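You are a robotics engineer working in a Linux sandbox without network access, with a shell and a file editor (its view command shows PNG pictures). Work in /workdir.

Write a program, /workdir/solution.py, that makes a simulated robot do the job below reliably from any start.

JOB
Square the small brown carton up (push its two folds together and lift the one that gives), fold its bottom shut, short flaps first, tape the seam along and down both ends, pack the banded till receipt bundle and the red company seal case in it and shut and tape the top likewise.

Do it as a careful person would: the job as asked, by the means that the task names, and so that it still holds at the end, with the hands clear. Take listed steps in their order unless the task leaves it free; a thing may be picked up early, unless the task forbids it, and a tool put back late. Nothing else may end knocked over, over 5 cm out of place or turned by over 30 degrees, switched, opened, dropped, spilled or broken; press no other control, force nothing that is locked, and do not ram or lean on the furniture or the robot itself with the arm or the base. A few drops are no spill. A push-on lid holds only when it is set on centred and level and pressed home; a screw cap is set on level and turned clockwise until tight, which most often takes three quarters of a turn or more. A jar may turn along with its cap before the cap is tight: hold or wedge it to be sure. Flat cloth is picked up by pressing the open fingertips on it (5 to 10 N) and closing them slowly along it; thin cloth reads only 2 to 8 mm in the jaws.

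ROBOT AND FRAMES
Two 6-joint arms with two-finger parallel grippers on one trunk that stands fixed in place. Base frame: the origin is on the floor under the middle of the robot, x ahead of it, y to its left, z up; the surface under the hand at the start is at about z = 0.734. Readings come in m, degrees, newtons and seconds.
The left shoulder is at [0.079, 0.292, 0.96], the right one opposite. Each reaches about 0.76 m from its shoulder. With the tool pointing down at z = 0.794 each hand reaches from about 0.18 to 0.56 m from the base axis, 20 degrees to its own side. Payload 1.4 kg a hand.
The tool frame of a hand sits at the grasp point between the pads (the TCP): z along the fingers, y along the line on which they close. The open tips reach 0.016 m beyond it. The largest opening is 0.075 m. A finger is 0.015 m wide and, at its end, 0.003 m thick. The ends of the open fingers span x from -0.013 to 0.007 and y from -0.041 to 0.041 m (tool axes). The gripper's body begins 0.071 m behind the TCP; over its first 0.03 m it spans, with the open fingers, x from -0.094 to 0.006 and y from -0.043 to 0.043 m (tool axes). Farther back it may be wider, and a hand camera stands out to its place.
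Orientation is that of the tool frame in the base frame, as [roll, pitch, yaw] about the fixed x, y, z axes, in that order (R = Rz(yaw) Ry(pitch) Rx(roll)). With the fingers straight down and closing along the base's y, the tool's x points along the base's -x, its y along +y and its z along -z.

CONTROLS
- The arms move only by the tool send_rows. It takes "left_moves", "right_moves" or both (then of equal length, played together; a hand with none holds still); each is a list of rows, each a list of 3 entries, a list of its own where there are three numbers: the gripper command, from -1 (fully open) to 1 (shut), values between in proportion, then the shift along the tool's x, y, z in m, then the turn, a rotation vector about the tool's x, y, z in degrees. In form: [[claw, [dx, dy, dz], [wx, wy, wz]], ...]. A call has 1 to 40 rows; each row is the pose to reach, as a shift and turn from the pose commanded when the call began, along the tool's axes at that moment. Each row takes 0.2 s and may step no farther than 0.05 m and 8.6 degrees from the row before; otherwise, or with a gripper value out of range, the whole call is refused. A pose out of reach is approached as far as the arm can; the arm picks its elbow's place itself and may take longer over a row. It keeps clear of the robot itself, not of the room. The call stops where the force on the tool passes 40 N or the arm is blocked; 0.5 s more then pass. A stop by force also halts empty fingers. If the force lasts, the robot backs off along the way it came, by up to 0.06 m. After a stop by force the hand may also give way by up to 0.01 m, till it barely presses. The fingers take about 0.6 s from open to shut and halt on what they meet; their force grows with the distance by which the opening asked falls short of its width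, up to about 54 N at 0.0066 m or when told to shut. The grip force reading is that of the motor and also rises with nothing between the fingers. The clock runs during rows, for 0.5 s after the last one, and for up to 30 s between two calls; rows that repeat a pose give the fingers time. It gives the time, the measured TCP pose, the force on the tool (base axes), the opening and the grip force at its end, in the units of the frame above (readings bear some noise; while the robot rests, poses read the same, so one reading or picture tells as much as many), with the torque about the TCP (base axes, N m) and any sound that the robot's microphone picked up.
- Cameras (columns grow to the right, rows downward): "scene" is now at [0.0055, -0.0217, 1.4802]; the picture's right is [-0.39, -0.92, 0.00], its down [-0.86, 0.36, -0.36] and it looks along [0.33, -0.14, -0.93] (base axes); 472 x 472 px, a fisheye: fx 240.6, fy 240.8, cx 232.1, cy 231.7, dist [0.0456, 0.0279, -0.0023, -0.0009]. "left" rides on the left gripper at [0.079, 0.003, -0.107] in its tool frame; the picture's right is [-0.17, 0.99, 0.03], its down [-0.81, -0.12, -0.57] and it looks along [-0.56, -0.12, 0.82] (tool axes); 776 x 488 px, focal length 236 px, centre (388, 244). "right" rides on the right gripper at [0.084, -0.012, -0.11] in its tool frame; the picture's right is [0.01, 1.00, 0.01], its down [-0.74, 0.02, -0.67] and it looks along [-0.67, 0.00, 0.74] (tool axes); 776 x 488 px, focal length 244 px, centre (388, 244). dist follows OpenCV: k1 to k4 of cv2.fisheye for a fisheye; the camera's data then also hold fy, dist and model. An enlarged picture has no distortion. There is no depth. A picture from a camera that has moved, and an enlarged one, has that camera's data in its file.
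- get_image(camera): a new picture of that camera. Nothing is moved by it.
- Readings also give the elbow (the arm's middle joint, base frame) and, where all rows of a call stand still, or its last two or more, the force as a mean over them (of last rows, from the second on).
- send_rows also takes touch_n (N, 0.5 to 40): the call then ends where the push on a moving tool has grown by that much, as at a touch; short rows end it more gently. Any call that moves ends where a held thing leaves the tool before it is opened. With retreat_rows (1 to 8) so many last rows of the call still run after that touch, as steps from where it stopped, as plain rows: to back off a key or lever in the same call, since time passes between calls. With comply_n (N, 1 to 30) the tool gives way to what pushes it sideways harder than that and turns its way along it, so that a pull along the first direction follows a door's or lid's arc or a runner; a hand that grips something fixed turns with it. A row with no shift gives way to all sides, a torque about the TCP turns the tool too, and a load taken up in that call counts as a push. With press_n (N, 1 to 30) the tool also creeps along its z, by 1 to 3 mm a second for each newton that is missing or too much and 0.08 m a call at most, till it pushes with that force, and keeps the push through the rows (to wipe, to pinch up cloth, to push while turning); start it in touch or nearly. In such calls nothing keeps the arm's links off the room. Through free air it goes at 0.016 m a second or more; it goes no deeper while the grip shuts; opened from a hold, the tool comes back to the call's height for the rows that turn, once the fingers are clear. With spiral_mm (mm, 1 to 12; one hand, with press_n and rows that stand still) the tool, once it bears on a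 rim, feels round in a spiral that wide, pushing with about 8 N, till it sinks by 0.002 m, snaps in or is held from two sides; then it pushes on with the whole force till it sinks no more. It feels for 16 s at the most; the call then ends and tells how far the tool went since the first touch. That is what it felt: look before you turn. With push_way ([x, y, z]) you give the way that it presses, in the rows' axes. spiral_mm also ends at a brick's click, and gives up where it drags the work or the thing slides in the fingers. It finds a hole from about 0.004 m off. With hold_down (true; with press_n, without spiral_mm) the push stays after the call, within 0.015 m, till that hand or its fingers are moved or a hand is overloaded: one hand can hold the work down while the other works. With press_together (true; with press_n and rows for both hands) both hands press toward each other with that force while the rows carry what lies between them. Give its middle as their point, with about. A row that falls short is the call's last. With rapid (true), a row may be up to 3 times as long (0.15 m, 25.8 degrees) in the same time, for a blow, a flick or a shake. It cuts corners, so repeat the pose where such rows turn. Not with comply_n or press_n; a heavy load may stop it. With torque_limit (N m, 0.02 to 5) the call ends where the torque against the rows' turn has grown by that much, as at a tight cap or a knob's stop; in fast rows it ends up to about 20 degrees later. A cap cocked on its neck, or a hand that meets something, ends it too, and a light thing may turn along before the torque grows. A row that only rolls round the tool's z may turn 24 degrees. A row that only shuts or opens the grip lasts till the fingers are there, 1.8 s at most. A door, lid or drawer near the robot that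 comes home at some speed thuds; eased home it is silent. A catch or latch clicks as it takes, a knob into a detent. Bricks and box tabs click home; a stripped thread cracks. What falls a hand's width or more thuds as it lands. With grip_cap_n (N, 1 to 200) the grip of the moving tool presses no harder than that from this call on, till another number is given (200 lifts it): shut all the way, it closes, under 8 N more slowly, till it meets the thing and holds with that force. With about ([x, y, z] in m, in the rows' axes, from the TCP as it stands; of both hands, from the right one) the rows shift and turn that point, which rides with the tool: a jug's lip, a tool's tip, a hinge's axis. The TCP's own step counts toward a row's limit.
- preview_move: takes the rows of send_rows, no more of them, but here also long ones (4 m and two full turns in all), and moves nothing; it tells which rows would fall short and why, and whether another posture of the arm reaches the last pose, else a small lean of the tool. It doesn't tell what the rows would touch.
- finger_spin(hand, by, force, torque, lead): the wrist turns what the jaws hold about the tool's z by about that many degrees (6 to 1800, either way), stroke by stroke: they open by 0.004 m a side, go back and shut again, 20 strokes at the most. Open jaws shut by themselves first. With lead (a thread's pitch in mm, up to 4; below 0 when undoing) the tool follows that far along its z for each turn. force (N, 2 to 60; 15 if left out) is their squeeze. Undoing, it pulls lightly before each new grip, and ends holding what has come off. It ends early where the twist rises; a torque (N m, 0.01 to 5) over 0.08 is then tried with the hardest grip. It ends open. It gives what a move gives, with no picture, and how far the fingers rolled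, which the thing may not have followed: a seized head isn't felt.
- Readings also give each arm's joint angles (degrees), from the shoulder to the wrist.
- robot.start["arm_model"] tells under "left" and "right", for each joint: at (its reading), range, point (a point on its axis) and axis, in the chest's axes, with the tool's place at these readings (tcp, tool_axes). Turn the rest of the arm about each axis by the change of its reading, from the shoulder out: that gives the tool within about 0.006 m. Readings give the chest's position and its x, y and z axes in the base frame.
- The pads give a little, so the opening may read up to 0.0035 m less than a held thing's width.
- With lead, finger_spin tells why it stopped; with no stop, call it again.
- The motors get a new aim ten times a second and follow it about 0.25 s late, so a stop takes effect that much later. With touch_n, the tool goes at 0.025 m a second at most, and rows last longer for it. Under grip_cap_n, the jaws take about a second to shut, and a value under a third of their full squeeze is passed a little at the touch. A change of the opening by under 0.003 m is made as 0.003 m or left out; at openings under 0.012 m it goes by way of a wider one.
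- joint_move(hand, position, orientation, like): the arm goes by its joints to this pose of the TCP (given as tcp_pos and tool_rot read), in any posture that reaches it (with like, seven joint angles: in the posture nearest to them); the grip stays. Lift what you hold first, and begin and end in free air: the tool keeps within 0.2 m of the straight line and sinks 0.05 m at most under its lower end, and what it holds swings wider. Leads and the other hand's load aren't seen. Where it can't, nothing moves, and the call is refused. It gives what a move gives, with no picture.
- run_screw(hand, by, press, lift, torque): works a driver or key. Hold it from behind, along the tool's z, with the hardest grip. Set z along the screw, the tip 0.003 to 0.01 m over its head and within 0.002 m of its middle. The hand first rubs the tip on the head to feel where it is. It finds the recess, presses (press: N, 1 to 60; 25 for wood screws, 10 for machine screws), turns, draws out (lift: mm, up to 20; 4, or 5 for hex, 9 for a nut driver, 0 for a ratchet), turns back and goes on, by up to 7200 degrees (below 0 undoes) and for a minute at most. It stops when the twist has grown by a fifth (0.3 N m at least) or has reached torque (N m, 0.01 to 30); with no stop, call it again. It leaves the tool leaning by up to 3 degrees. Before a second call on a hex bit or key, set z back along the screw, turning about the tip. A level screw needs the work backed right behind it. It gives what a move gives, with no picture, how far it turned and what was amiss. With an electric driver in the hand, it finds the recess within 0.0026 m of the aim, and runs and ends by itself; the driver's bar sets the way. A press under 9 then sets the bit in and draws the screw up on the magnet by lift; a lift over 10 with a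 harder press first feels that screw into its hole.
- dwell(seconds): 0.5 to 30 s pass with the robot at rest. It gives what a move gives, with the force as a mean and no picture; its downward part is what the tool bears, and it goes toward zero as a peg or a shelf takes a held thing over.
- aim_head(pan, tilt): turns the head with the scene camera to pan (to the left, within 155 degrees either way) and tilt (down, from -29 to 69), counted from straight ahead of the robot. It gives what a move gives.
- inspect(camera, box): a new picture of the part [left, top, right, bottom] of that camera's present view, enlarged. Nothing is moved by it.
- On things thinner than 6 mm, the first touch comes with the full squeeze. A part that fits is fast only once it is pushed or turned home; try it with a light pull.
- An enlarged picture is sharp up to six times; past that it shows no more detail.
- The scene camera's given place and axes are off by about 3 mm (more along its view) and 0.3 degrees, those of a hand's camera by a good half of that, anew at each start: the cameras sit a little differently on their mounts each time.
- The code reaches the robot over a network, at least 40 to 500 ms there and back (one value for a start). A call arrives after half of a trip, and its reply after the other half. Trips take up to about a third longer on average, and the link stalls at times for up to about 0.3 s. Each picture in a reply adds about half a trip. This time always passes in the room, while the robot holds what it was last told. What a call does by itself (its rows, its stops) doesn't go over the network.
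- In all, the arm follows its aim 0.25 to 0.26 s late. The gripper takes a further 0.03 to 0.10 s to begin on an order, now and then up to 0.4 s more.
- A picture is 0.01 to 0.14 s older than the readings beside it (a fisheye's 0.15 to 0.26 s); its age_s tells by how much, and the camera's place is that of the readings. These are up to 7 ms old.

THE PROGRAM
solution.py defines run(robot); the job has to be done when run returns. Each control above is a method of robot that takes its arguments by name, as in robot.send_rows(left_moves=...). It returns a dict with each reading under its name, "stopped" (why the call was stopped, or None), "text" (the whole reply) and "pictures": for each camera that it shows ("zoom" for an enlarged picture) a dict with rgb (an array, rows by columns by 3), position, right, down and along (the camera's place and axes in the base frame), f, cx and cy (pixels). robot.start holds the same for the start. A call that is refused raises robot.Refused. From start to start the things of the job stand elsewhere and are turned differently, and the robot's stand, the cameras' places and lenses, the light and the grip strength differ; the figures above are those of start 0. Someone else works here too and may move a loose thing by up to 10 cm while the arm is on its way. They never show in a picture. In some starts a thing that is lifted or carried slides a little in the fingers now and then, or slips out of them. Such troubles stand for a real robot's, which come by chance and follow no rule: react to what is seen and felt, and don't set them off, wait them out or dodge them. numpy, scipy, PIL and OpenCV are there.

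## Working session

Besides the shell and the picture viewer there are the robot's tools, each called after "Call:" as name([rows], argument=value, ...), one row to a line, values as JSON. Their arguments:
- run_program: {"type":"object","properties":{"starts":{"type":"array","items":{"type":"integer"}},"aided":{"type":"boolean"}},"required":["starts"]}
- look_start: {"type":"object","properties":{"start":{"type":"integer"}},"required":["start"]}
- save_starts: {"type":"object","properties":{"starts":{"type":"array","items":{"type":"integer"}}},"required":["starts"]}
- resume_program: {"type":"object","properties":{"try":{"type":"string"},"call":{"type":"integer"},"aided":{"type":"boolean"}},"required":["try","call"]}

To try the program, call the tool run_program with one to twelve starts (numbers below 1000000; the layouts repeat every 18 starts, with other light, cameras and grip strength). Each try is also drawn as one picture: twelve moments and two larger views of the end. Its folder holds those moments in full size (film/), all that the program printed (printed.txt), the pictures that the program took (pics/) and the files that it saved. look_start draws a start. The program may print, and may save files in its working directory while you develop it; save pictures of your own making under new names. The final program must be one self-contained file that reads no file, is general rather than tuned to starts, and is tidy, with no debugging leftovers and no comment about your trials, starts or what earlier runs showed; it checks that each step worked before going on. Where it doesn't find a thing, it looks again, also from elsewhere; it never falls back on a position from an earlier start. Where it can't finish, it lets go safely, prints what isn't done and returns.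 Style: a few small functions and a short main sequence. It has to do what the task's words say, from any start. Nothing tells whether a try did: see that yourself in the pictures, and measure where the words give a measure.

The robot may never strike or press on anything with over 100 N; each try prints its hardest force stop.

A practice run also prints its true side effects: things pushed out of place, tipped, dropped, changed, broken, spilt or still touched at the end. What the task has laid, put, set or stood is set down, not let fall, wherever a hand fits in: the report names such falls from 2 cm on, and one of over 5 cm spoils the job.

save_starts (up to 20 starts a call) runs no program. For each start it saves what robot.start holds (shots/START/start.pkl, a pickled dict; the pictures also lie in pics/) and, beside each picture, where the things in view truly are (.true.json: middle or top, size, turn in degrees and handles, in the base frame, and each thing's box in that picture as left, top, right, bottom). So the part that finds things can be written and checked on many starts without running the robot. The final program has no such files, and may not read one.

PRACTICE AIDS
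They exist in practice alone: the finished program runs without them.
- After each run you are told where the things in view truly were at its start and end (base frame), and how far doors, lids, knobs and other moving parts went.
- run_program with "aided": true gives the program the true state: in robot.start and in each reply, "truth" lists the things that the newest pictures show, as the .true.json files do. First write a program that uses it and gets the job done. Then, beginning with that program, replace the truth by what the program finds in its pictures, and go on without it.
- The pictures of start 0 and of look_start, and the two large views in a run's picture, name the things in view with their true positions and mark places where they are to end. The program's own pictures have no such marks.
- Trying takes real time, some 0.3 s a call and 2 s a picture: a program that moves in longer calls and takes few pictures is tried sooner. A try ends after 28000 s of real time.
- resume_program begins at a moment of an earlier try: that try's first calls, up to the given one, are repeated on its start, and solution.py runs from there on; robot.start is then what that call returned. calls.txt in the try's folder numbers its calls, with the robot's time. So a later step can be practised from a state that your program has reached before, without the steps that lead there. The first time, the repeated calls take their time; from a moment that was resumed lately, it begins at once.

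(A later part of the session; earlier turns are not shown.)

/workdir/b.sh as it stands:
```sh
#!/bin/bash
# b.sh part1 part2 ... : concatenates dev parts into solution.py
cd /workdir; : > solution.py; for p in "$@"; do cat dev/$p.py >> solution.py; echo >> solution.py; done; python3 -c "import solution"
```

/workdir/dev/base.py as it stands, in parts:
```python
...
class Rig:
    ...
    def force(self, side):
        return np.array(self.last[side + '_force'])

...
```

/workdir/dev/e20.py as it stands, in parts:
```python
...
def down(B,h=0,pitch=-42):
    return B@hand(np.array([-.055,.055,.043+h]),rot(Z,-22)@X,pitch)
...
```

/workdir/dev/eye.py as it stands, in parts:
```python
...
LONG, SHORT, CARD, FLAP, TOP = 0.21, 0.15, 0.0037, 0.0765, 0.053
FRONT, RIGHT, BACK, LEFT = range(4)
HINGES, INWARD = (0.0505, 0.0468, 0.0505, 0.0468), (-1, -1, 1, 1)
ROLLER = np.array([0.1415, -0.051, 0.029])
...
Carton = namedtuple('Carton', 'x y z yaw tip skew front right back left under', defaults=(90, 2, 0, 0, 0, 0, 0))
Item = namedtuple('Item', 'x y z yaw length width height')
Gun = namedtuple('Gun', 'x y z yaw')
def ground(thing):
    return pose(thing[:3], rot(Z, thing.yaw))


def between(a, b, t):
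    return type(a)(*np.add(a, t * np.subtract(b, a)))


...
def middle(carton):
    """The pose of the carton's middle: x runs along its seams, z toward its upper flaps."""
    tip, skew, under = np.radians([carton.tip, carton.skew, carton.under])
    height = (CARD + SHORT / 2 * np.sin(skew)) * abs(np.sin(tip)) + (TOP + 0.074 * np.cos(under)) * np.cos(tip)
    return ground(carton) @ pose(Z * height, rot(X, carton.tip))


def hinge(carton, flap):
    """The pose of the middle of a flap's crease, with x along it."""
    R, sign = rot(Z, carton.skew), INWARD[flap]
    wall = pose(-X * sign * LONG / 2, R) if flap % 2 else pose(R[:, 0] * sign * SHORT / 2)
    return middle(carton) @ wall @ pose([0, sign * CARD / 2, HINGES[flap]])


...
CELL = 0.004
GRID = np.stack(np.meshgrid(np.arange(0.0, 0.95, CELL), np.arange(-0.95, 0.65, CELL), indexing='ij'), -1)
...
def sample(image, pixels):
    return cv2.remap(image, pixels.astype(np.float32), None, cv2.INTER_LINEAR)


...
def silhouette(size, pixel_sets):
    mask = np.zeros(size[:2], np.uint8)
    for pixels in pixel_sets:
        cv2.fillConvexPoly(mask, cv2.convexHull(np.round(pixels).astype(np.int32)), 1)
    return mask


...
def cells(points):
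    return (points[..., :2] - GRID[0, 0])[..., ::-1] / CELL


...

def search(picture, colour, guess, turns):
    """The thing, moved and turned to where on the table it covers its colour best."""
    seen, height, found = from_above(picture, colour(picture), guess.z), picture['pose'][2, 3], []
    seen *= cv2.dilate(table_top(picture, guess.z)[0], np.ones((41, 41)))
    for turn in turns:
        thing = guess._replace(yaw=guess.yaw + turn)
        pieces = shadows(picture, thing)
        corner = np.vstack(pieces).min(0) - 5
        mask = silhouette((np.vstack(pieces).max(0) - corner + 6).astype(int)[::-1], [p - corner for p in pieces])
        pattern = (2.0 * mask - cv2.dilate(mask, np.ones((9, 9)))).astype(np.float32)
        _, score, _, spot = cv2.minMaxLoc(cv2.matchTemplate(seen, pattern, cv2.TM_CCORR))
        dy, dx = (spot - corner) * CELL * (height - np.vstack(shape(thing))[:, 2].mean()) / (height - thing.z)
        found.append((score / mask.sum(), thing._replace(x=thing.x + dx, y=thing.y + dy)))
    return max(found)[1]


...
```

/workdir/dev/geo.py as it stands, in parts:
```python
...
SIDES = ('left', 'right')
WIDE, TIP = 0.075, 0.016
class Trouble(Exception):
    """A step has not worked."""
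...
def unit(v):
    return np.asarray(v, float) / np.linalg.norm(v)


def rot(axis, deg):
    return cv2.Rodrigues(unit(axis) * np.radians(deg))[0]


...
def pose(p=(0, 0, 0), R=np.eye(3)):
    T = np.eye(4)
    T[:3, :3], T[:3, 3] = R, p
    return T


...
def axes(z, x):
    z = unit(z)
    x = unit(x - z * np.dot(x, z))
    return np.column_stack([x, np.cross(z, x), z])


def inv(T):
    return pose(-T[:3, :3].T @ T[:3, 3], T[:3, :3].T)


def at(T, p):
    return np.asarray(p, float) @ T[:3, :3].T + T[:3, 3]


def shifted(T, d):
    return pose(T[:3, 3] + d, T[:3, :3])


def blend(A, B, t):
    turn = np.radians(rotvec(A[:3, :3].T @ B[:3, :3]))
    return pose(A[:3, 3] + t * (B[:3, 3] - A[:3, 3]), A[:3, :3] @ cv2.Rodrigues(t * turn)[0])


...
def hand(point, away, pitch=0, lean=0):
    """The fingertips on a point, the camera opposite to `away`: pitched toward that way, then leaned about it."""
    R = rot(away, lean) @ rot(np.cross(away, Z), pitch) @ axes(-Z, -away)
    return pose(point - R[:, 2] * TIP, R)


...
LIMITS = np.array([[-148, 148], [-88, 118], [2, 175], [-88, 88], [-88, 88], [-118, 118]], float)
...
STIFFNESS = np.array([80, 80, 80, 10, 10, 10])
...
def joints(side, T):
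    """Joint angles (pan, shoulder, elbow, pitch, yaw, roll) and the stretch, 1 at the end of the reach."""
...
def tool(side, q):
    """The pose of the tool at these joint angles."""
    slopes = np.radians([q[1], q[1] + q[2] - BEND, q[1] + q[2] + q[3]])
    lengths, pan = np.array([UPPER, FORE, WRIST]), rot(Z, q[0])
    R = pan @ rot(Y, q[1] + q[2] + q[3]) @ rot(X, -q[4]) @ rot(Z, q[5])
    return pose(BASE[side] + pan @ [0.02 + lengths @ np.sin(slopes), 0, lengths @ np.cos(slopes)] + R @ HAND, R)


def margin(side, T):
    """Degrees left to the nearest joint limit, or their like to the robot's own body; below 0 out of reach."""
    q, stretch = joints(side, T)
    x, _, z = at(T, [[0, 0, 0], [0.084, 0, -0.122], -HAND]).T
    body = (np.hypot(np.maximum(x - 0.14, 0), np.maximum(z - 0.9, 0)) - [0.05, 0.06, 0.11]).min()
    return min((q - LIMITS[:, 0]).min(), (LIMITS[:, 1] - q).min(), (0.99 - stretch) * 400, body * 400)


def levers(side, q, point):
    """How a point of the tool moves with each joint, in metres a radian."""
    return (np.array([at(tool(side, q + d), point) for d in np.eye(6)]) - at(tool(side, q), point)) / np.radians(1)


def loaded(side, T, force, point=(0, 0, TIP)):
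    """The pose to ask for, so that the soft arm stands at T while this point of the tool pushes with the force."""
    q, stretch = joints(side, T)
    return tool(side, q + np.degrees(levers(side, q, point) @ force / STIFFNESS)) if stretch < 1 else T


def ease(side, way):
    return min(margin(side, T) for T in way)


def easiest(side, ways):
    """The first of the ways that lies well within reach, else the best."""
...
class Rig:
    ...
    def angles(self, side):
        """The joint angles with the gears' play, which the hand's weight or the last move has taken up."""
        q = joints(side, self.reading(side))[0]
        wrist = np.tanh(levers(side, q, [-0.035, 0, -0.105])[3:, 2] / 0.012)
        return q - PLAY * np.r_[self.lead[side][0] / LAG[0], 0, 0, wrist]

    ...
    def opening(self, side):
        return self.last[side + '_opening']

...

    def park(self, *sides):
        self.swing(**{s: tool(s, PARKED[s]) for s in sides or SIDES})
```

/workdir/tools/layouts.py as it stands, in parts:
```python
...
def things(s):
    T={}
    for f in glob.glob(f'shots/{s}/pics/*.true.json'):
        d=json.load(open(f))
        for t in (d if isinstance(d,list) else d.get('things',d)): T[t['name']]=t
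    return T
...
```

View /tmp/m.png

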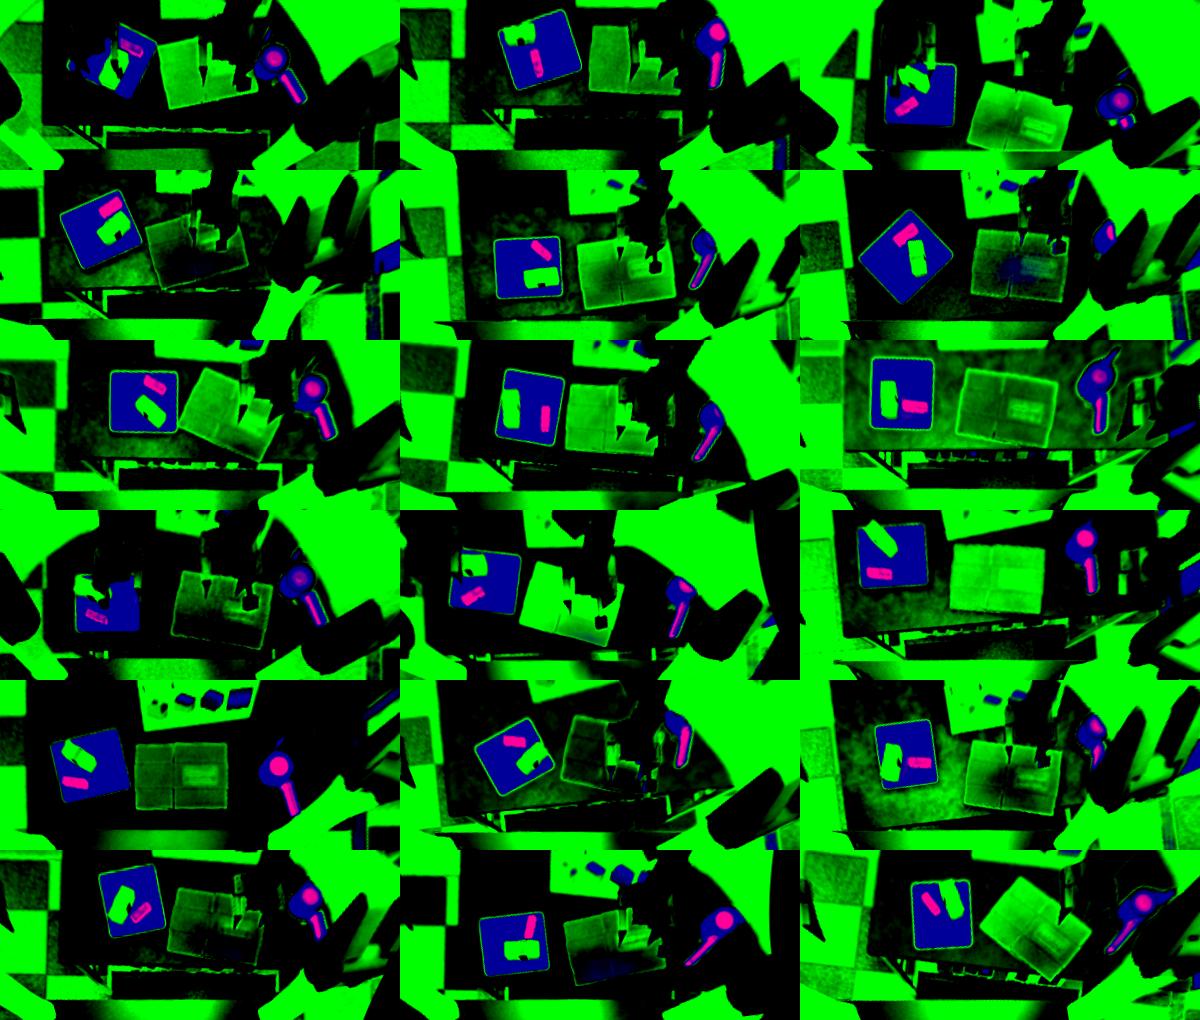

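```bash
cd /workdir && python3 - <<'E'
import re
g=open('dev/geo.py').read()
g=g.replace('''def blend(A, B, t):''','''def above(T, height):
    return shifted(T, Z * height)


def backed(T, distance):
    return T @ pose(-Z * distance)


def blend(A, B, t):''')
g=g.replace('''    q, stretch = joints(side, T)
    return tool(side, q + np.degrees(levers(side, q, point) @ force / STIFFNESS)) if stretch < 1 else T
''','''    q, stretch = joints(side, T)
    if stretch >= 1 or not np.any(force):
        return T
    return tool(side, q + np.degrees(levers(side, q, point) @ force / STIFFNESS))
''')
g=g.replace('''    def park(self, *sides):''','''    def take(self, side, thickness):
        self.grip(**{side: 0})
        self.check_hold(side, thickness)

    def check_hold(self, side, thickness):
        if not max(thickness - 0.009, 0.0005) < self.opening(side) < thickness + 0.008:
            raise Trouble(f'the {side} hand does not hold what it should')

    def park(self, *sides):''')
open('dev/geo.py','w').write(g)
e=open('dev/eye.py').read()
e=e.replace('''def search(picture, colour, guess, turns):
    """The thing, moved and turned to where on the table it covers its colour best."""''','''def search(picture, colour, guess, turns, span):
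    """The thing, turned and moved by about the span at most, to where on the table it covers its colour best."""''')
e=e.replace('''    for turn in turns:
        thing = guess''','''    seen *= np.clip(2 - np.linalg.norm(GRID - guess[:2], axis=-1) / span, 0, 1)
    for turn in turns:
        thing = guess''')
open('dev/eye.py','w').write(e)
E
cat > dev/moves.py <<'E'

# ---------------------------------------------------------------- moves on the carton

def slide(job, carton, place):
    """Drags the flat carton to its place under the open fingertips."""
    steps = [ground(between(carton, place, t)) for t in np.linspace(0, 1, 5)]
    way = easiest('right', ([G @ hand(Z * 2 * CARD, Y, pitch) for G in steps] for pitch in (0, 10, 20, 30)))
    job.jaws['right'] = WIDE
    job.approach(carton, right=above(way[0], 0.1))
    job.move(right=[way[0], *(loaded('right', T, -5 * Z) for T in way), way[-1], above(way[-1], 0.1)], speed=0.07)


def at_folds(carton, skew=0, force=0, weight=2, out=0, up=0):
    """The fingertips of both hands against the two folds of the lying carton."""
    G, (run, rise, _) = ground(carton), rot(Z, skew) @ X * SHORT
    half, push = (LONG + run) / 2 + out, G[:3, :3] @ unit([LONG + run, 0, rise]) * force
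    left = G @ hand([-half - 0.002, 0, 0.002 + up], Y, 0, -np.interp(skew, [30, 110], [35, 52]))
    right = G @ hand([half + 0.0035, 0, 0.004 + rise + up], Y, 0, 52)
    return loaded('left', left, push * [1, 1, 0] - Z * weight), loaded('right', right, -push - Z * weight * (skew == 0))


def square(job, carton):
    """Pushes the folds together and lifts the right one, past square, since the card springs back."""
    job.jaws.update(left=0, right=0.005)
    job.approach(carton, *at_folds(carton, weight=0, out=0.015, up=0.1))
    job.move(*zip(at_folds(carton, weight=0, out=0.015, up=0.01)), speed=0.1)
    job.move(*zip(at_folds(carton, out=0.015), at_folds(carton), at_folds(carton, force=11)), speed=0.04)
    arc = [12, 20, 30, 45, 60, 75, 90, 105, 120]
    job.move(*zip(*(at_folds(carton, a, np.interp(a, [12, 50], [14, 6])) for a in arc)), speed=0.05)
    job.move(*zip(at_folds(carton, 95, 2), at_folds(carton, 70), at_folds(carton, 55, weight=0, out=0.02)), speed=0.07)
    job.move(*at_folds(carton, 55, weight=0, out=0.03, up=0.12))


def on_flap(carton, flap, angle, reach=0.055, pitch=25, along=0):
    """A hand with the flap between its fingertips."""
    return hinge(carton, flap) @ pose(R=rot(X, INWARD[flap] * angle)) @ hand([along, 0, reach], X, pitch)


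def stand_up(job, carton, place):
    """Takes the lying carton by its uppermost near flap and stands it up at its place."""
    def way(pitch):
        poses = [on_flap(between(carton, place, t), BACK, 18 * t - 30, 0.048, pitch) for t in np.linspace(0, 1, 7)]
        first = pose(on_flap(carton, BACK, carton.back, 0.048, pitch)[:3, 3], poses[0][:3, :3])
        return [above(backed(first, 0.08), 0.05), backed(first, 0.08), first, *(above(T, 0.01) for T in poses), poses[-1]]

    poses = easiest('left', map(way, (40, 50, 60)))
    job.jaws['left'] = WIDE
    job.approach(carton, left=poses[0])
    job.move(left=poses[1:3], speed=0.08)
    job.jaws['left'] = 0
    job.move(left=poses[3], speed=0.06)
    job.take('left', CARD)
    job.move(left=poses[4:], speed=0.08)
    job.grip(left=0.04)
    job.move(left=above(poses[-1], 0.08))


def true_up(job, carton, place):
    """Twists the standing carton by two flaps well past square, so that it comes back to square at its place."""
    def hands(state, reach=0.055):
        return on_flap(state, BACK, carton.back, reach, 40, -0.04), on_flap(state, RIGHT, carton.right, reach)

    twisted = place._replace(yaw=place.yaw - 35, skew=142)
    job.jaws.update(left=0.05, right=0.05)
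    job.approach(carton, *hands(carton, 0.125))
    job.move(*hands(carton), speed=0.08)
    job.grip(left=0, right=0)
    for side in SIDES:
        job.check_hold(side, CARD)
    for ends in ((carton, twisted), (twisted, place)):
        job.move(*zip(*(hands(between(*ends, t)) for t in np.linspace(0.2, 1, 5))), speed=0.08, spin=20)
    job.grip(left=0.04, right=0.04)
    job.move(*hands(place, 0.125))


def crease(job, side, carton, flap):
    """Takes a flap and leans it inward, which breaks its crease without pushing the light carton away."""
    angle = carton[6 + flap]
    job.jaws[side] = 0.05
    job.approach(carton, **{side: on_flap(carton, flap, angle, 0.125)})
    job.move(**{side: on_flap(carton, flap, angle)}, speed=0.08)
    job.take(side, CARD)
    job.move(**{side: [on_flap(carton, flap, a) for a in (*np.linspace(angle, 46, 5), 33, 20)]}, spin=20)
    job.grip(**{side: 0.035})
    job.move(**{side: [on_flap(carton, flap, 20, 0.11), on_flap(carton, flap, 0, 0.125)]})


def against_flap(side, carton, flap, angle, force=0, up=0):
    """The shut fingertips on the outer face of a flap."""
    H, R = hinge(carton, flap), rot(X, INWARD[flap] * angle)
    inward, reach = -INWARD[flap] * R[:, 1], np.interp(angle, [50, 150], [0.06, 0.035])
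    point = R[:, 2] * reach - inward * 0.003 + [-0.015, 0, up]
    lean = INWARD[flap] * np.interp(angle, [20, 90, 160], [-45, -25, 0])
    T, = easiest(side, ([H @ hand(point, X, pitch, lean)] for pitch in range(12, 50, 4)))
    return loaded(side, T, H[:3, :3] @ inward * force)


def fold(job, carton, flaps, angle):
    """Pushes two facing flaps in at once, so that the two pushes cancel."""
    def hands(*how):
        return [against_flap(side, carton, flap, *how) for side, flap in zip(SIDES, flaps)]

    job.jaws.update(left=0, right=0)
    job.approach(carton, *hands(-10, 0, 0.07))
    job.move(*zip(hands(-10), hands(15)), speed=0.1)
    job.move(*zip(*(hands(a, 4) for a in np.linspace(30, angle, 9))), speed=0.05)
    job.move(*zip(*(hands(a) for a in np.linspace(angle, 30, 6)), hands(10, 0, 0.07)), speed=0.1)


def lay_down(job, carton, place):
    """Takes the standing carton by the near upper corners of its ends and lays it over, away from the robot."""
    def hands(t, force=0, out=0, up=0):
        state = between(carton, place, min(1, 1.3 * t))._replace(tip=-90 * t, under=0)
        M = middle(state)
        for side, sign in zip(SIDES, (-1, 1)):
            R = rot(Z, state.yaw) @ rot(X, max(0, 30 - 54 * t)) @ hand(0, Y, 0, sign * 33)[:3, :3]
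            pad = [0, -sign * WIDE / 2, TIP]
            T = pose(at(M, [sign * (0.107 + out), -0.055, 0.033]) + Z * up, R) @ pose(np.negative(pad))
            yield loaded(side, T, (0.12 * Z - sign * M[:3, 0]) * force, pad)

    job.jaws.update(left=WIDE, right=WIDE)
    job.approach(carton, *hands(0, out=0.02, up=0.07))
    job.move(*zip(hands(0, out=0.02), hands(0), hands(0, 4)), speed=0.05)
    job.move(*zip(*(hands(t, 4, up=0.012 * (t < 0.8)) for t in np.linspace(0, 1, 10))), speed=0.05)
    job.move(*zip(hands(1), hands(1, out=0.025), hands(1, out=0.04, up=0.08)), speed=0.07)


# ---------------------------------------------------------------- moves with the gun and the goods

HANDLE, GUN_WEIGHT, GUN_MIDDLE = 0.022, 3.7, np.array([0.02, 0, 0.025])
CARRY_GRIP = pose([-0.06, -0.018, 0.028], axes(-Z, -X))
WORK_GRIP = pose([-0.05, -0.018, 0.028], axes(rot(Y, -25) @ -Z, X))


def with_gun(G, grip, push=(0, 0, 0)):
    """The pose to ask for, so that the gun hangs at G and its roller pushes with that force."""
    T = loaded('right', G @ grip, Z * GUN_WEIGHT, at(inv(grip), GUN_MIDDLE))
    return loaded('right', T, push, at(inv(grip), ROLLER))


def lift_gun(job, gun, grip):
    job.jaws['right'] = 0.06
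    job.approach(gun, right=above(ground(gun) @ grip, 0.1))
    job.move(right=ground(gun) @ grip, speed=0.08)
    job.take('right', HANDLE)
    job.move(right=[with_gun(above(ground(gun), height), grip) for height in (0, 0.04)], speed=0.06)


def set_gun(job, gun, grip):
    job.swing(right=with_gun(above(ground(gun), 0.04), grip))
    job.move(right=[with_gun(ground(gun), grip), ground(gun) @ grip], speed=0.05)
    job.grip(right=0.06)
    job.move(right=above(ground(gun) @ grip, 0.1))


def on_seam(carton, along, up, slope, push=(0, 0, 0), grip=WORK_GRIP):
    """The gun with its roller in the plane of the seam, its handle rising by the slope."""
    M = middle(carton)
    G = M @ pose([along, 0, TOP + up], axes(-Y, rot(Y, slope) @ X)) @ pose(-ROLLER)
    return with_gun(G, grip, M[:3, :3] @ push)


def tape(job, carton):
    """Rolls tape up one end, along the seam and down the other end, and cuts it; the left hand holds the flaps down."""
    def roll(*stations, push=(0, 0, 0), speed=0.03):
        job.move(right=[on_seam(carton, *station, push) for station in stations], speed=speed)

    across = middle(carton) @ hand([-0.06, 0, TOP], X, 30)
    beside = middle(carton) @ hand([-0.05, 0.058, TOP], X, 35, -35)
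    job.jaws['left'] = WIDE
    job.approach(carton, above(across, 0.1), on_seam(carton, 0.18, 0.02, 90))
    job.move(left=[across, loaded('left', across, -16 * Z)], speed=0.05)
    roll((0.145, -0.052, 92), (0.119, -0.052, 92), speed=0.06)
    roll((0.119, -0.052, 92), (0.119, -0.014, 92), push=-4.5 * X)
    roll((0.122, -0.01, 92), (0.122, 0.016, 92), (0.105, 0.016, 90), speed=0.06)
    roll((0.105, 0.01, 90), (0.06, 0.01, 88), push=-5 * Z)
    job.move(left=above(across, 0.02))
    job.jaws['left'] = 0
    job.move(left=[above(beside, 0.03), beside, loaded('left', beside, -16 * Z)], speed=0.06)
    roll((0, 0.01, 75), (-0.1, 0.01, 50), push=-5 * Z)
    roll((-0.105, 0.016, 48), (-0.128, 0.016, 45), (-0.128, -0.01, 42), (-0.119, -0.01, 42), speed=0.06)
    roll((-0.119, -0.01, 42), (-0.119, -0.06, 42), push=4.5 * X)
    roll((-0.119, -0.057, 50), (-0.119, -0.057, 60), push=3 * X)
    roll((-0.135, -0.05, 60), (-0.135, 0.04, 70), (0.18, 0.05, 90), speed=0.1)
    job.move(left=[beside, above(beside, 0.08)])


def pack(job, item, carton, along):
    """Sets a thing into the carton, across it. It is held near its top and one end, so that the hand fits in."""
    def grip(turn=0, pitch=0, lean=0):
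        depth = 0.011 + item.width / 2 * np.tan(np.radians(abs(lean))) / 2
        return pose(R=rot(Z, turn)) @ hand([-0.028, 0, item.height - depth], X, pitch, lean)

    tilts = sorted(product((-10, 0, 10, 20, 30), (0, -8, 8, -16, 16, -24, 24)), key=lambda t: abs(t[0]) + 2 * abs(t[1]))
    picks = (ground(item) @ grip(turn, *tilt) for tilt in tilts for turn in (0, 180))
    hover, pick = easiest('left', ([above(T, 0.1), T] for T in picks))
    place = ground(carton) @ hand([along, -0.031, 0.044], Y, -10)
    job.jaws['left'] = min(WIDE, item.width + 0.028)
    job.approach(item, left=hover)
    job.move(left=pick, speed=0.06)
    job.take('left', item.width)
    job.move(left=above(pick, 0.22), speed=0.1)
    job.swing(left=above(place, 0.21))
    job.check_hold('left', item.width)
    job.move(left=place, speed=0.06)
    job.grip(left=item.width + 0.008)
    job.move(left=above(place, 0.19), speed=0.1)
E
cat > dev/plan.py <<'E'

# ---------------------------------------------------------------- places

# The room that a thing needs, as discs along it: the disc's place, its radius, its least distance to the table's edge.
STANDING_ROOM = np.array([[-0.04, 0.13, 0.08], [0.04, 0.13, 0.08]])
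LYING_ROOM = np.array([[-0.2, 0.03, 0.02], [-0.08, 0.14, 0.06], [0.08, 0.14, 0.06], [0.23, 0.09, -0.01]])
GUN_ROOM = np.array([[-0.12, 0.03, -0.05], [0.03, 0.06, 0.05], [0.13, 0.05, 0]])


class Rehearsal:
    """Stands in for the robot and notes how near their limits the moves would take the arms."""

    def __init__(self, floor):
        self.floor, self.ease, self.jaws = floor, np.inf, {}

    def move(self, left=None, right=None, **pace):
        for side, way in zip(SIDES, (left, right)):
            if way is not None:
                self.ease = min(self.ease, ease(side, np.reshape(way, (-1, 4, 4))))
        if self.ease <= self.floor:
            raise Trouble('a place is out of reach')

    def approach(self, thing, left=None, right=None):
        self.move(left, right)

    swing = move

    def __getattr__(self, name):
        return lambda *args, **kwargs: None


def distances(mask):
    """For each cell, how deep it lies in the mask; below 0 outside."""
    inner, outer = (cv2.distanceTransform(np.uint8(m), cv2.DIST_L2, 5) for m in (mask, ~mask))
    return (inner - outer) * CELL


def room_of(thing, room):
    spots = at(ground(thing), room * X)[:, :2]
    return (np.linalg.norm(GRID[:, :, None] - spots, axis=-1) < room[:, 1]).any(-1)


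def best_place(wish, turns, room, top, taken, moves):
    """The place nearest to the wish with room around it and the moves well within reach, else the best one."""
    clear, inside, best = distances(~taken), distances(top), (-30, wish)
    steps = np.arange(-0.24, 0.25, 0.02)
    for dx, dy, turn in sorted(product(steps, steps, turns), key=lambda d: np.linalg.norm(np.divide(d, [1, 1, 300]))):
        place = wish._replace(x=wish.x + dx, y=wish.y + dy, yaw=wish.yaw + turn)
        spots = cells(at(ground(place), room * X))[None]
        space = 400 * min((sample(clear, spots) - room[:, 1]).min(), (sample(inside, spots) - room[:, 2]).min())
        if space > best[0] + 1 and best[0] < 8:
            rehearsal = Rehearsal(best[0] + 1)
            try:
                moves(rehearsal, place)
                best = min(space, rehearsal.ease), place
            except Trouble:
                pass
    return best


def work_standing(job, place):
    upright = place._replace(under=90)
    pack(job, Item(0.4, 0.2, place.z, 0, 0.1, 0.05, 0.04), upright, 0.04)
    for carton in (place, upright):
        tape(job, carton)
        for flap in range(4):
            crease(job, SIDES[flap % 2], carton, flap)
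        fold(job, carton, (LEFT, RIGHT), 170)
        fold(job, carton, (BACK, FRONT), 90)
    true_up(job, place._replace(skew=60), place)


def work_lying(job, place, standing):
    stand_up(job, place._replace(skew=60), standing)
    square(job, place)
    lay_down(job, standing, place._replace(skew=90))


def work_gun(job, place):
    for grip in (WORK_GRIP, CARRY_GRIP):
        lift_gun(job, place, grip)
E
./b.sh geo eye moves plan dbg2 && cat > tools/easemap.py <<'E'
import sys,time; sys.path+=['.']
from solution import *
def E(f):
    r=Rehearsal(-999); f(r); return r.ease
z=.73
for yaw in map(int,sys.argv[1:]):
  print('yaw',yaw,'pack tape creaseFRBL foldS foldL true (bottom/top min)')
  for x in (.38,.44,.5):
    for y in (-.05,-.13,-.21):
        p=Carton(x,y,z,yaw,0,90); u=p._replace(under=90); m=lambda f: min(E(lambda r:f(r,c)) for c in (p,u))
        print(x,y,np.round([E(lambda r:pack(r,Item(.4,.2,z,0,.1,.05,.04),u,.04)),m(tape),*[m(lambda r,c:crease(r,SIDES[f%2],c,f)) for f in range(4)],m(lambda r,c:fold(r,c,(LEFT,RIGHT),170)),m(lambda r,c:fold(r,c,(BACK,FRONT),90)),E(lambda r:true_up(r,p._replace(skew=60),p))]).astype(int))
E
python3 tools/easemap.py -30 -45 -60
```

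```text
yaw -30 pack tape creaseFRBL foldS foldL true (bottom/top min)
0.38 -0.05 [-30 -12 -16   7   8  20  -4  11   7]
0.38 -0.13 [-67 -13 -61   8 -40  11 -33  11   8]
0.38 -0.21 [-110  -28 -109    4  -98   -1  -45   11  -11]
0.44 -0.05 [-62 -30 -37 -26 -14   8 -37  10 -26]
0.44 -0.13 [-97 -39 -80 -15 -57  -1 -52  11 -15]
0.44 -0.21 [-137  -59 -127  -13 -111  -10  -71   10  -33]
0.5 -0.05 [-97 -67 -61 -62 -45 -18 -80  10 -62]
0.5 -0.13 [-130  -75 -102  -53  -81  -26  -93   10  -53]
0.5 -0.21 [-168  -93 -147  -51 -128  -35 -111   11  -59]
yaw -45 pack tape creaseFRBL foldS foldL true (bottom/top min)
0.38 -0.05 [-41 -11  -1  16   4  17   2   8  16]
0.38 -0.13 [-79 -12 -44  16 -29  17   3   8  16]
0.38 -0.21 [-122  -12  -92   13  -71   16  -19    8  -15]
0.44 -0.05 [-73  -2 -22  -5 -26  17  10  10  -5]
0.44 -0.13 [-109   -3  -64    5  -57   20   -2   11   -3]
0.44 -0.21 [-149  -33 -109    2  -93    9  -31   11  -39]
0.5 -0.05 [-107  -22  -47  -41  -59   -1  -16    4  -41]
0.5 -0.13 [-141  -29  -86  -32  -87   10  -34   -6  -33]
0.5 -0.21 [-179  -56 -130  -31 -122   -3  -61  -26  -67]
yaw -60 pack tape creaseFRBL foldS foldL true (bottom/top min)
0.38 -0.05 [-49  -9  12  21 -11  16   4   8  19]
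0.38 -0.13 [-89 -10 -30  21 -43  17   4   8  10]
0.38 -0.21 [-132  -11  -76   19  -80   17   -7   -3  -26]
0.44 -0.05 [-81  -3 -18  14 -42   6  11 -13   7]
0.44 -0.13 [-118  -18  -51   16  -72   20    8  -22  -19]
0.44 -0.21 [-159  -41  -94   13 -107   23  -21  -41  -53]
0.5 -0.05 [-115  -44  -54  -20  -76  -19   11  -56  -33]
0.5 -0.13 [-150  -58  -82  -11 -104   12   10  -63  -51]
0.5 -0.21 [-189  -79 -118  -11 -137   18  -38  -80  -83]
```

```bash
cd /workdir
python3 - <<'E'
m=open('/workdir/dev/moves.py').read()
m=m.replace('''    def hands(state, reach=0.055):
        return on_flap(state, BACK, carton.back, reach, 40, -0.04), on_flap(state, RIGHT, carton.right, reach)

    twisted = place._replace(yaw=place.yaw - 35, skew=142)
    job.jaws.update(left=0.05, right=0.05)
    job.approach(carton, *hands(carton, 0.125))
    job.move(*hands(carton), speed=0.08)
    job.grip(left=0, right=0)
    for side in SIDES:
        job.check_hold(side, CARD)
    for ends in ((carton, twisted), (twisted, place)):
        job.move(*zip(*(hands(between(*ends, t)) for t in np.linspace(0.2, 1, 5))), speed=0.08, spin=20)
    job.grip(left=0.04, right=0.04)
    job.move(*hands(place, 0.125))
''','''    def way(flap, along, pitch):
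        return hovering([on_flap(state, flap, carton[6 + flap], pitch, along) for state in states], 0.07)

    twisted = place._replace(yaw=place.yaw - 35, skew=142)
    states = [between(*ends, t) for ends in ((carton, twisted), (twisted, place)) for t in np.linspace(0, 1, 5)]
    left = easiest('left', (way(BACK, -0.04, pitch) for pitch in PITCHES))
    right = easiest('right', (way(RIGHT, 0, pitch) for pitch in PITCHES))
    job.jaws.update(left=0.05, right=0.05)
    job.approach(carton, left[0], right[0])
    job.move(left[1], right[1], speed=0.08)
    job.take(left=CARD, right=CARD)
    job.move(left[2:-1], right[2:-1], speed=0.08, spin=20)
    job.grip(left=0.04, right=0.04)
    job.move(left[-1], right[-1])
''')
m=m.replace('''    angle = carton[6 + flap]
    job.jaws[side] = 0.05
    job.approach(carton, **{side: on_flap(carton, flap, angle, 0.125)})
    job.move(**{side: on_flap(carton, flap, angle)}, speed=0.08)
    job.take(side, CARD)
    job.move(**{side: [on_flap(carton, flap, a) for a in (*np.linspace(angle, 46, 5), 33, 20)]}, spin=20)
    job.grip(**{side: 0.035})
    job.move(**{side: [on_flap(carton, flap, 20, 0.11), on_flap(carton, flap, 0, 0.125)]})
''','''    side, angles = SIDES[flap % 2], (*np.linspace(carton[6 + flap], 46, 5), 33, 20)
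    stations = [(angles[0], 0.125), *((angle, 0.055) for angle in angles), (20, 0.11), (0, 0.125)]
    way = easiest(side, ([on_flap(carton, flap, a, pitch, -0.02, reach) for a, reach in stations] for pitch in PITCHES))
    job.jaws[side] = 0.05
    job.approach(carton, **{side: way[0]})
    job.move(**{side: way[1]}, speed=0.08)
    job.take(**{side: CARD})
    job.move(**{side: way[2:-2]}, spin=20)
    job.grip(**{side: 0.035})
    job.move(**{side: way[-2:]})
''').replace('def crease(job, side, carton, flap):','def crease(job, carton, flap):')
m=m.replace('def on_flap(carton, flap, angle, reach=0.055, pitch=25, along=0):','def on_flap(carton, flap, angle, pitch, along=0, reach=0.055):')
m=m.replace('18 * t - 30, 0.048, pitch)','18 * t - 30, pitch, reach=0.048)').replace('carton.back, 0.048, pitch)','carton.back, pitch, reach=0.048)').replace("map(way, (40, 50, 60))","map(way, PITCHES[2:])")
m=m.replace("job.take('left', CARD)","job.take(left=CARD)").replace("job.take('right', HANDLE)","job.take(right=HANDLE)").replace("job.take('left', item.width)","job.take(left=item.width)").replace("job.check_hold('left', item.width)","job.check_hold(left=item.width)")
m=m.replace('''def slide(job''','''PITCHES = (20, 30, 40, 50, 60)


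def hovering(way, height):
    return [above(way[0], height), *way, above(way[-1], height)]


def slide(job''')
m=m.replace('''    across = middle(carton) @ hand([-0.06, 0, TOP], X, 30)
    beside = middle(carton) @ hand([-0.05, 0.058, TOP], X, 35, -35)
''','''    across, beside = easiest('left', (middle(carton) @ [hand([-0.06, 0, TOP], X, pitch), hand([-0.05, 0.058, TOP], X, pitch, -35)]
                                      for pitch in PITCHES[1:]))
''')
m=m[:m.index('def pack(')]+'''def pack(job, item, carton, floor):
    """Sets a thing into the carton, across its middle. It is held near one end, so that the hand fits in."""
    depth = 0.016

    def grip(turn, pitch, lean):
        sink = depth + item.width / 4 * np.tan(np.radians(abs(lean)))
        return ground(item) @ pose(R=rot(Z, turn)) @ hand([-0.028, 0, item.height - sink], X, pitch, lean)

    def inside(lean):
        lying = pose(Z * (floor + item.height / 2 + item.width / 2 * np.sin(np.radians(lean))), rot(Y, -lean))
        T = lying @ hand([0, -0.031, item.height / 2 - depth], Y, -10)
        return ground(carton) @ above(T, max(0, 0.183 - at(T, BRACKET)[2]))

    tilts = sorted(product((-10, 0, 10, 20, 30), range(-24, 25, 8)), key=lambda t: t[0] + 2 * abs(t[1]))
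    picks = (grip(turn, *tilt) for tilt in tilts for turn in (0, 180))
    hover, pick, lifted = easiest('left', ([above(T, 0.1), T, backed(T, 0.2)] for T in picks))
    over, place = easiest('left', ([backed(T, 0.2), T] for T in map(inside, range(0, 29, 4))))
    job.jaws['left'] = min(WIDE, item.width + 0.028)
    job.approach(item, left=hover)
    job.move(left=pick, speed=0.06)
    job.take(left=item.width)
    job.move(left=lifted, speed=0.1)
    job.swing(left=over)
    job.check_hold(left=item.width)
    job.move(left=place, speed=0.06)
    job.grip(left=item.width + 0.012)
    job.move(left=over, speed=0.1)
'''
m=m.replace("CARRY_GRIP = pose","BRACKET = np.array([0.07, 0, -0.118])\nCARRY_GRIP = pose")
open('/workdir/dev/moves.py','w').write(m)
g=open('/workdir/dev/geo.py').read()
g=g[:g.index('    def take(')]+'''    def take(self, **widths):
        self.grip(**dict.fromkeys(widths, 0))
        self.check_hold(**widths)

    def check_hold(self, **widths):
        for side, width in widths.items():
            if not max(width - 0.009, 0.0005) < self.opening(side) < width + 0.008:
                raise Trouble(f'the {side} hand does not hold what it should')

'''+g[g.index('    def park('):]
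open('/workdir/dev/geo.py','w').write(g)
p=open('/workdir/dev/plan.py').read()
p=p.replace("crease(job, SIDES[flap % 2], carton, flap)","crease(job, carton, flap)").replace("upright, 0.04)","upright, 0.01)")
open('/workdir/dev/plan.py','w').write(p)
E
./b.sh geo eye moves plan dbg2 && cat > tools/easemap.py <<'E'
import sys,time; sys.path+=['.']
from solution import *
class R(Rehearsal):
    def __init__(s): s.jaws={}; s.w=(99,''); s.n=0
    def move(s,left=None,right=None,**k):
        s.n+=1
        for side,way in zip(SIDES,(left,right)):
            if way is not None:
                for T in np.reshape(way,(-1,4,4)):
                    m=margin(side,T); q,st=joints(side,T); j=np.minimum(q-LIMITS[:,0],LIMITS[:,1]-q)
                    s.w=min(s.w,(m,'%s%d%s'%(side[0],s.n,'S' if abs((.99-st)*400-m)<1e-6 else 'J%d'%(j.argmin()+1) if abs(j.min()-m)<1e-6 else 'B')))
    swing=move
def E(f):
    r=R(); f(r); return r.w
def fmt(ws): return ' '.join('%4d%-6s'%(w[0],w[1] if w[0]<8 else '') for w in ws)
z=.73
if __name__=='__main__':
 for yaw in map(int,sys.argv[1:]):
  print('yaw',yaw,'pack tape(bottom,top) crease foldS foldL true')
  for x in (.38,.44,.5):
    for y in (-.08,-.15,-.22):
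        p=Carton(x,y,z,yaw,0,90); u=p._replace(under=90); m=lambda f: min(E(lambda r:f(r,c)) for c in (p,u))
        print('%.2f %.2f'%(x,y),fmt([E(lambda r:pack(r,Item(.4,.2,z,0,.1,.05,.04),u,.01)),E(lambda r:tape(r,p)),E(lambda r:tape(r,u)),min(m(lambda r,c:crease(r,c,f)) for f in range(4)),m(lambda r,c:fold(r,c,(LEFT,RIGHT),170)),m(lambda r,c:fold(r,c,(BACK,FRONT),90)),E(lambda r:true_up(r,p._replace(skew=60),p))]))
E
python3 tools/easemap.py -35 -50 -65; python3 - <<'E'
import sys; sys.path.insert(0,'/workdir/tools')
from layouts import *
print({things(s)[n]['tilt'] for s in range(18) for n in ('banded till receipt bundle','red company seal case')}, [round(np.diff(things(s)['red company seal case']['foot_top_z'])[0],3) for s in range(18)])
E
```

```text
yaw -35 pack tape(bottom,top) crease foldS foldL true
0.38 -0.08   10          9        -12r11B     12          1r1J4      9         17      
0.38 -0.15   10          3r13S    -12r11B      2l2B     -24r1J4      9         16      
0.38 -0.22    7l5J6    -25l1S     -12r11B     -3l2B     -43r4J4      9         11      
0.44 -0.08   10        -17r13S     -2r11B     11        -22r1S      10         23      
0.44 -0.15   10        -28r13S     -3r11B     11        -39r1S      12         22      
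0.44 -0.22   10        -47r13S    -13r13S     -3l1S     -59r1S      10         12      
0.50 -0.08   10        -53r13S    -21r13S     10        -63r1S      10         17      
0.50 -0.15   10        -62r13S    -31r13S     13        -79r1S      10         15      
0.50 -0.22  -19l5S     -80r13S    -48r13S    -20l1S     -98r1S       0l1S       2l1S   
yaw -50 pack tape(bottom,top) crease foldS foldL true
0.38 -0.08   10         18        -11r11B     12          2l3B       7r2B      10      
0.38 -0.15   10         18        -11r11B      8          2l3B       7r2B      10      
0.38 -0.22   10        -16l1S     -12r11B      2l2B     -12l3S       7r2B      12      
0.44 -0.08   10          6l14S     -2r11B     12          9         10         11      
0.44 -0.15   10         -9l14S     -3r11B     15          0l3J4     10         18      
0.44 -0.22    2l5S      -4r13S     -3r11B     15        -34l3S      -8l1S      14      
0.50 -0.08   10         -8r13S      6r11B     16          0r1S     -17l1S      11      
0.50 -0.15    6l5S     -18r13S      5r11B     21        -19l3S     -28l1S      18      
0.50 -0.22  -28l5S     -34r13S     -1r13S      2l1S     -60l3S     -46l1S      -8l1S   
yaw -65 pack tape(bottom,top) crease foldS foldL true
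0.38 -0.08   10         -2l14J4    -6r11B     10          5l3B       6l1S      12      
0.38 -0.15   10         12         -8r11B     15          5l3B      -5l1S      15      
0.38 -0.22   10         -6l14S     -9r11B     12         -8l3J4    -24l1S      13      
0.44 -0.08   10         -7l14S      2r11B     10          9        -35l1S       9      
0.44 -0.15   10         16          0l14S     11          5l3J4    -45l1S       1l3S   
0.44 -0.22  -11l5S      -4l14S      1r11B     10        -16l3S     -62l1S     -14l3S   
0.50 -0.08   10         22          8         14          9        -77l1S     -34l3S   
0.50 -0.15  -11l5S      15         18          4l1S       9        -86l1S     -41l3S   
0.50 -0.22  -45l5S      -4l14S     11        -21l1S     -31l3S    -102l1S     -55l3S   
{0} [np.float64(0.03), np.float64(0.029), np.float64(0.029), np.float64(0.028), np.float64(0.027), np.float64(0.03), np.float64(0.028), np.float64(0.029), np.float64(0.028), np.float64(0.026), np.float64(0.028), np.float64(0.028), np.float64(0.029), np.float64(0.026), np.float64(0.026), np.float64(0.027), np.float64(0.027), np.float64(0.027)]
```

```bash
cd /workdir && python3 - <<'E'
m=open('/workdir/dev/moves.py').read()
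m=m.replace('''    across, beside = easiest('left', (middle(carton) @ [hand([-0.06, 0, TOP], X, pitch), hand([-0.05, 0.058, TOP], X, pitch, -35)]
                                      for pitch in PITCHES[1:]))
    job.jaws['left'] = WIDE
    job.approach(carton, above(across, 0.1), on_seam(carton, 0.18, 0.02, 90))
''','''    holds = ([hand([-0.06, 0, TOP], X, pitch), hand([-0.05, 0.058, TOP], X, pitch, -35)] for pitch in PITCHES[1:])
    before, across, beside, after = easiest('left', (hovering(middle(carton) @ pair, 0.09) for pair in holds))
    job.jaws['left'] = WIDE
    job.approach(carton, before, on_seam(carton, 0.15, 0.02, 75))
''').replace("(-0.135, 0.04, 70), (0.18, 0.05, 90), speed=0.1)","(-0.135, 0.04, 60), (0.15, 0.04, 75), speed=0.1)").replace("[beside, above(beside, 0.08)]","[beside, after]")
m=m.replace("range(12, 50, 4)","range(12, 61, 4)")
open('/workdir/dev/moves.py','w').write(m)
p=open('/workdir/dev/plan.py').read()
p=p[:p.index('# The room')]+'''def patch(start, end, half_width):
    return np.array(list(product(np.linspace(start, end, 11), np.linspace(-half_width, half_width, 7), [0])))


STANDING_ROOM, LYING_ROOM, GUN_ROOM = patch(-0.107, 0.107, 0.077), patch(-0.21, 0.3, 0.125), patch(-0.15, 0.15, 0.06)


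'''+p[p.index('class Rehearsal'):]
p=p.replace('''    spots = at(ground(thing), room * X)[:, :2]
    return (np.linalg.norm(GRID[:, :, None] - spots, axis=-1) < room[:, 1]).any(-1)
''','''    return silhouette(GRID.shape, [cells(at(ground(thing), room))]) > 0
''').replace('''        spots = cells(at(ground(place), room * X))[None]
        space = 400 * min((sample(clear, spots) - room[:, 1]).min(), (sample(inside, spots) - room[:, 2]).min())
''','''        whole, core = cells(at(ground(place), [[room], [room * 0.45]]))
        space = 400 * min(sample(clear, whole).min(), sample(inside, core).min())
''')
open('/workdir/dev/plan.py','w').write(p)
E
./b.sh geo eye moves plan dbg2 && python3 tools/easemap.py -45 -55 && cat > tools/easemap2.py <<'E'
import sys; sys.path+=['.','tools']
from easemap import *
st=Carton(.45,-.15,z,-50,0,90)
for yaw in (-60,-75,-90):
  print(yaw,'square standup(first, second) lay slide')
  for x in (.38,.44,.5):
    for y in (-.14,-.22,-.3):
        p=Carton(x,y,z,yaw)
        print('%.2f %.2f'%(x,y),fmt([E(lambda r:square(r,p)),E(lambda r:stand_up(r,p._replace(skew=60),st._replace(skew=60))),E(lambda r:stand_up(r,p._replace(skew=90,under=90),st._replace(under=90))),E(lambda r:lay_down(r,st,p._replace(skew=90))),E(lambda r:slide(r,p,p))]))
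print('gun')
for x in (.35,.45,.55):
    for y in (-.5,-.6,-.7): print(x,y,fmt([E(lambda r:work_gun(r,Gun(x,y,z,a))) for a in range(20,100,10)]))
E
python3 tools/easemap2.py
```

```text
yaw -45 pack tape(bottom,top) crease foldS foldL true
0.38 -0.08   10         15        -11r11B     10          2l3B       8         10      
0.38 -0.15   10         14        -12r11B      5l2B       2l3B       8         14      
0.38 -0.22   10          2l2B     -12r11B      0l2B     -15l3S       8         15      
0.44 -0.08   10         18         -2r11B     13          8         10         14      
0.44 -0.15   10         21         -2r11B     10         -2l3J4     11         15      
0.44 -0.22    6l5S      17         -3r11B     11        -37l3S      10         10      
0.50 -0.08   10         14          3r11B     17          4l3J4     10         19      
0.50 -0.15   10          8          3r11B     12        -22l3S      10         27      
0.50 -0.22  -24l5S      -5r5S       3r11B     -3l1S     -62l3S      10         -3l1S   
yaw -55 pack tape(bottom,top) crease foldS foldL true
0.38 -0.08   10         15        -10r11B     10          2l3B       7r2B      12      
0.38 -0.15   10         12        -11r11B     13          3l3B       7r2B      12      
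0.38 -0.22   10         13        -11r11B      6l2B      -9l3S       7r2B      10      
0.44 -0.08   10         22         -2r11B     10          9         11         22      
0.44 -0.15   10         24         -2r11B     15          2l3J4     10         13      
0.44 -0.22   -1l5S      23         -3r11B     13        -32l3S      10         15      
0.50 -0.08   10         21          9         12          7l3J4     11         10      
0.50 -0.15    1l5S      33          8         11        -10l3S       0l1S       1l3S   
0.50 -0.22  -33l5S      20          8         -4l1S     -56l3S     -20l1S     -15l3S   
-60 square standup(first, second) lay slide
0.38 -0.14  -59r6S     -52l5S     -18l2B     -32r3J4     31      
0.38 -0.22  -76r6S     -29l2B     -18l2B     -36r3J4     35      
0.38 -0.30 -101r6S     -33l2B     -24l3S     -47r4S      36      
0.44 -0.14 -102r6S     -19l2B     -12l2B     -69r4S      23      
0.44 -0.22 -118r6S     -19l2B     -12l2B     -75r4S      27      
0.44 -0.30 -141r6S     -29l2S     -17l2B     -88r4S      29      
0.50 -0.14 -146r6S     -17l5S      -3l2B    -113r4S       1r1S   
0.50 -0.22 -161r6S     -12l2B      -8l2B    -118r4S      15      
0.50 -0.30 -182r6S     -41l2S     -13l3S    -130r4S      18      
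-75 square standup(first, second) lay slide
0.38 -0.14  -43r6J4    -52l5S     -18l2B     -13r3J4     32      
0.38 -0.22  -47r6J4    -29l2B     -18l2B     -31r4J4     35      
0.38 -0.30  -68r6S     -29l2B     -18l2B     -34r4J4     36      
0.44 -0.14  -52r6S     -19l2B     -13l2B     -34r4S      23      
0.44 -0.22  -75r6S     -19l2B     -13l2B     -45r4S      27      
0.44 -0.30 -105r6S     -23l4S     -14l2B     -64r4S      29      
0.50 -0.14  -94r6S      -7l2B      -3l2B     -76r4S       0r1S   
0.50 -0.22 -116r6S      -7l2B      -5l2B     -87r4S      14      
0.50 -0.30 -143r6S      -7l2B      -5l2B    -104r4S      17      
-90 square standup(first, second) lay slide
0.38 -0.14  -12r6J4    -28l2B     -18l2B     -12r1J4     32      
0.38 -0.22  -30r6J4    -28l2B     -18l2B     -12r1J4     35      
0.38 -0.30  -48r6J4    -28l2B     -18l2B     -33l3S      36      
0.44 -0.14  -24r6J4    -15l2B      -9l2B     -12r1J4     23      
0.44 -0.22  -41r6J4    -15l2B      -9l2B     -32l4S      27      
0.44 -0.30  -61r6S     -15l2B      -9l2B     -64l3S      28      
0.50 -0.14  -34r6S       5l2B       8        -48l4S       2r1S   
0.50 -0.22  -62r6S       5l2B       8        -70l4S      14      
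0.50 -0.30  -96r6S       0l4S       8        -99l4S      16      
gun
0.35 -0.5  -17r2B     -11r2B      -4r2B       4r3B      13         11          2r4J6     -6r6J6  
0.35 -0.6  -17r2B     -11r2B      -4r2B       4r3B      -4r1J4    -17r1S     -32r1S     -45r1S   
0.35 -0.7  -17r2B     -11r2B     -29r1S     -50r1S     -69r1S     -86r1S    -100r1S    -111r1S   
0.45 -0.5    3r3J6     15         23         23         14          0r1J4    -16r1S     -34r1S   
0.45 -0.6    9          6r4S       4r4S     -12r1S     -35r1S     -56r1S     -74r1S     -90r1S   
0.45 -0.7  -42r4S     -45r4S     -56r1S     -79r1S    -101r1S    -120r1S    -137r1S    -151r1S   
0.55 -0.5  -13r4S     -16r4S     -19r4S     -22r4S     -26r1S     -50r1S     -72r1S     -92r1S   
0.55 -0.6  -50r4S     -53r4S     -56r4S     -58r4S     -81r1S    -103r1S    -124r1S    -142r1S   
0.55 -0.7  -96r4S     -99r4S    -101r4S    -118r1S    -141r1S    -163r1S    -182r1S    -198r1S   
```

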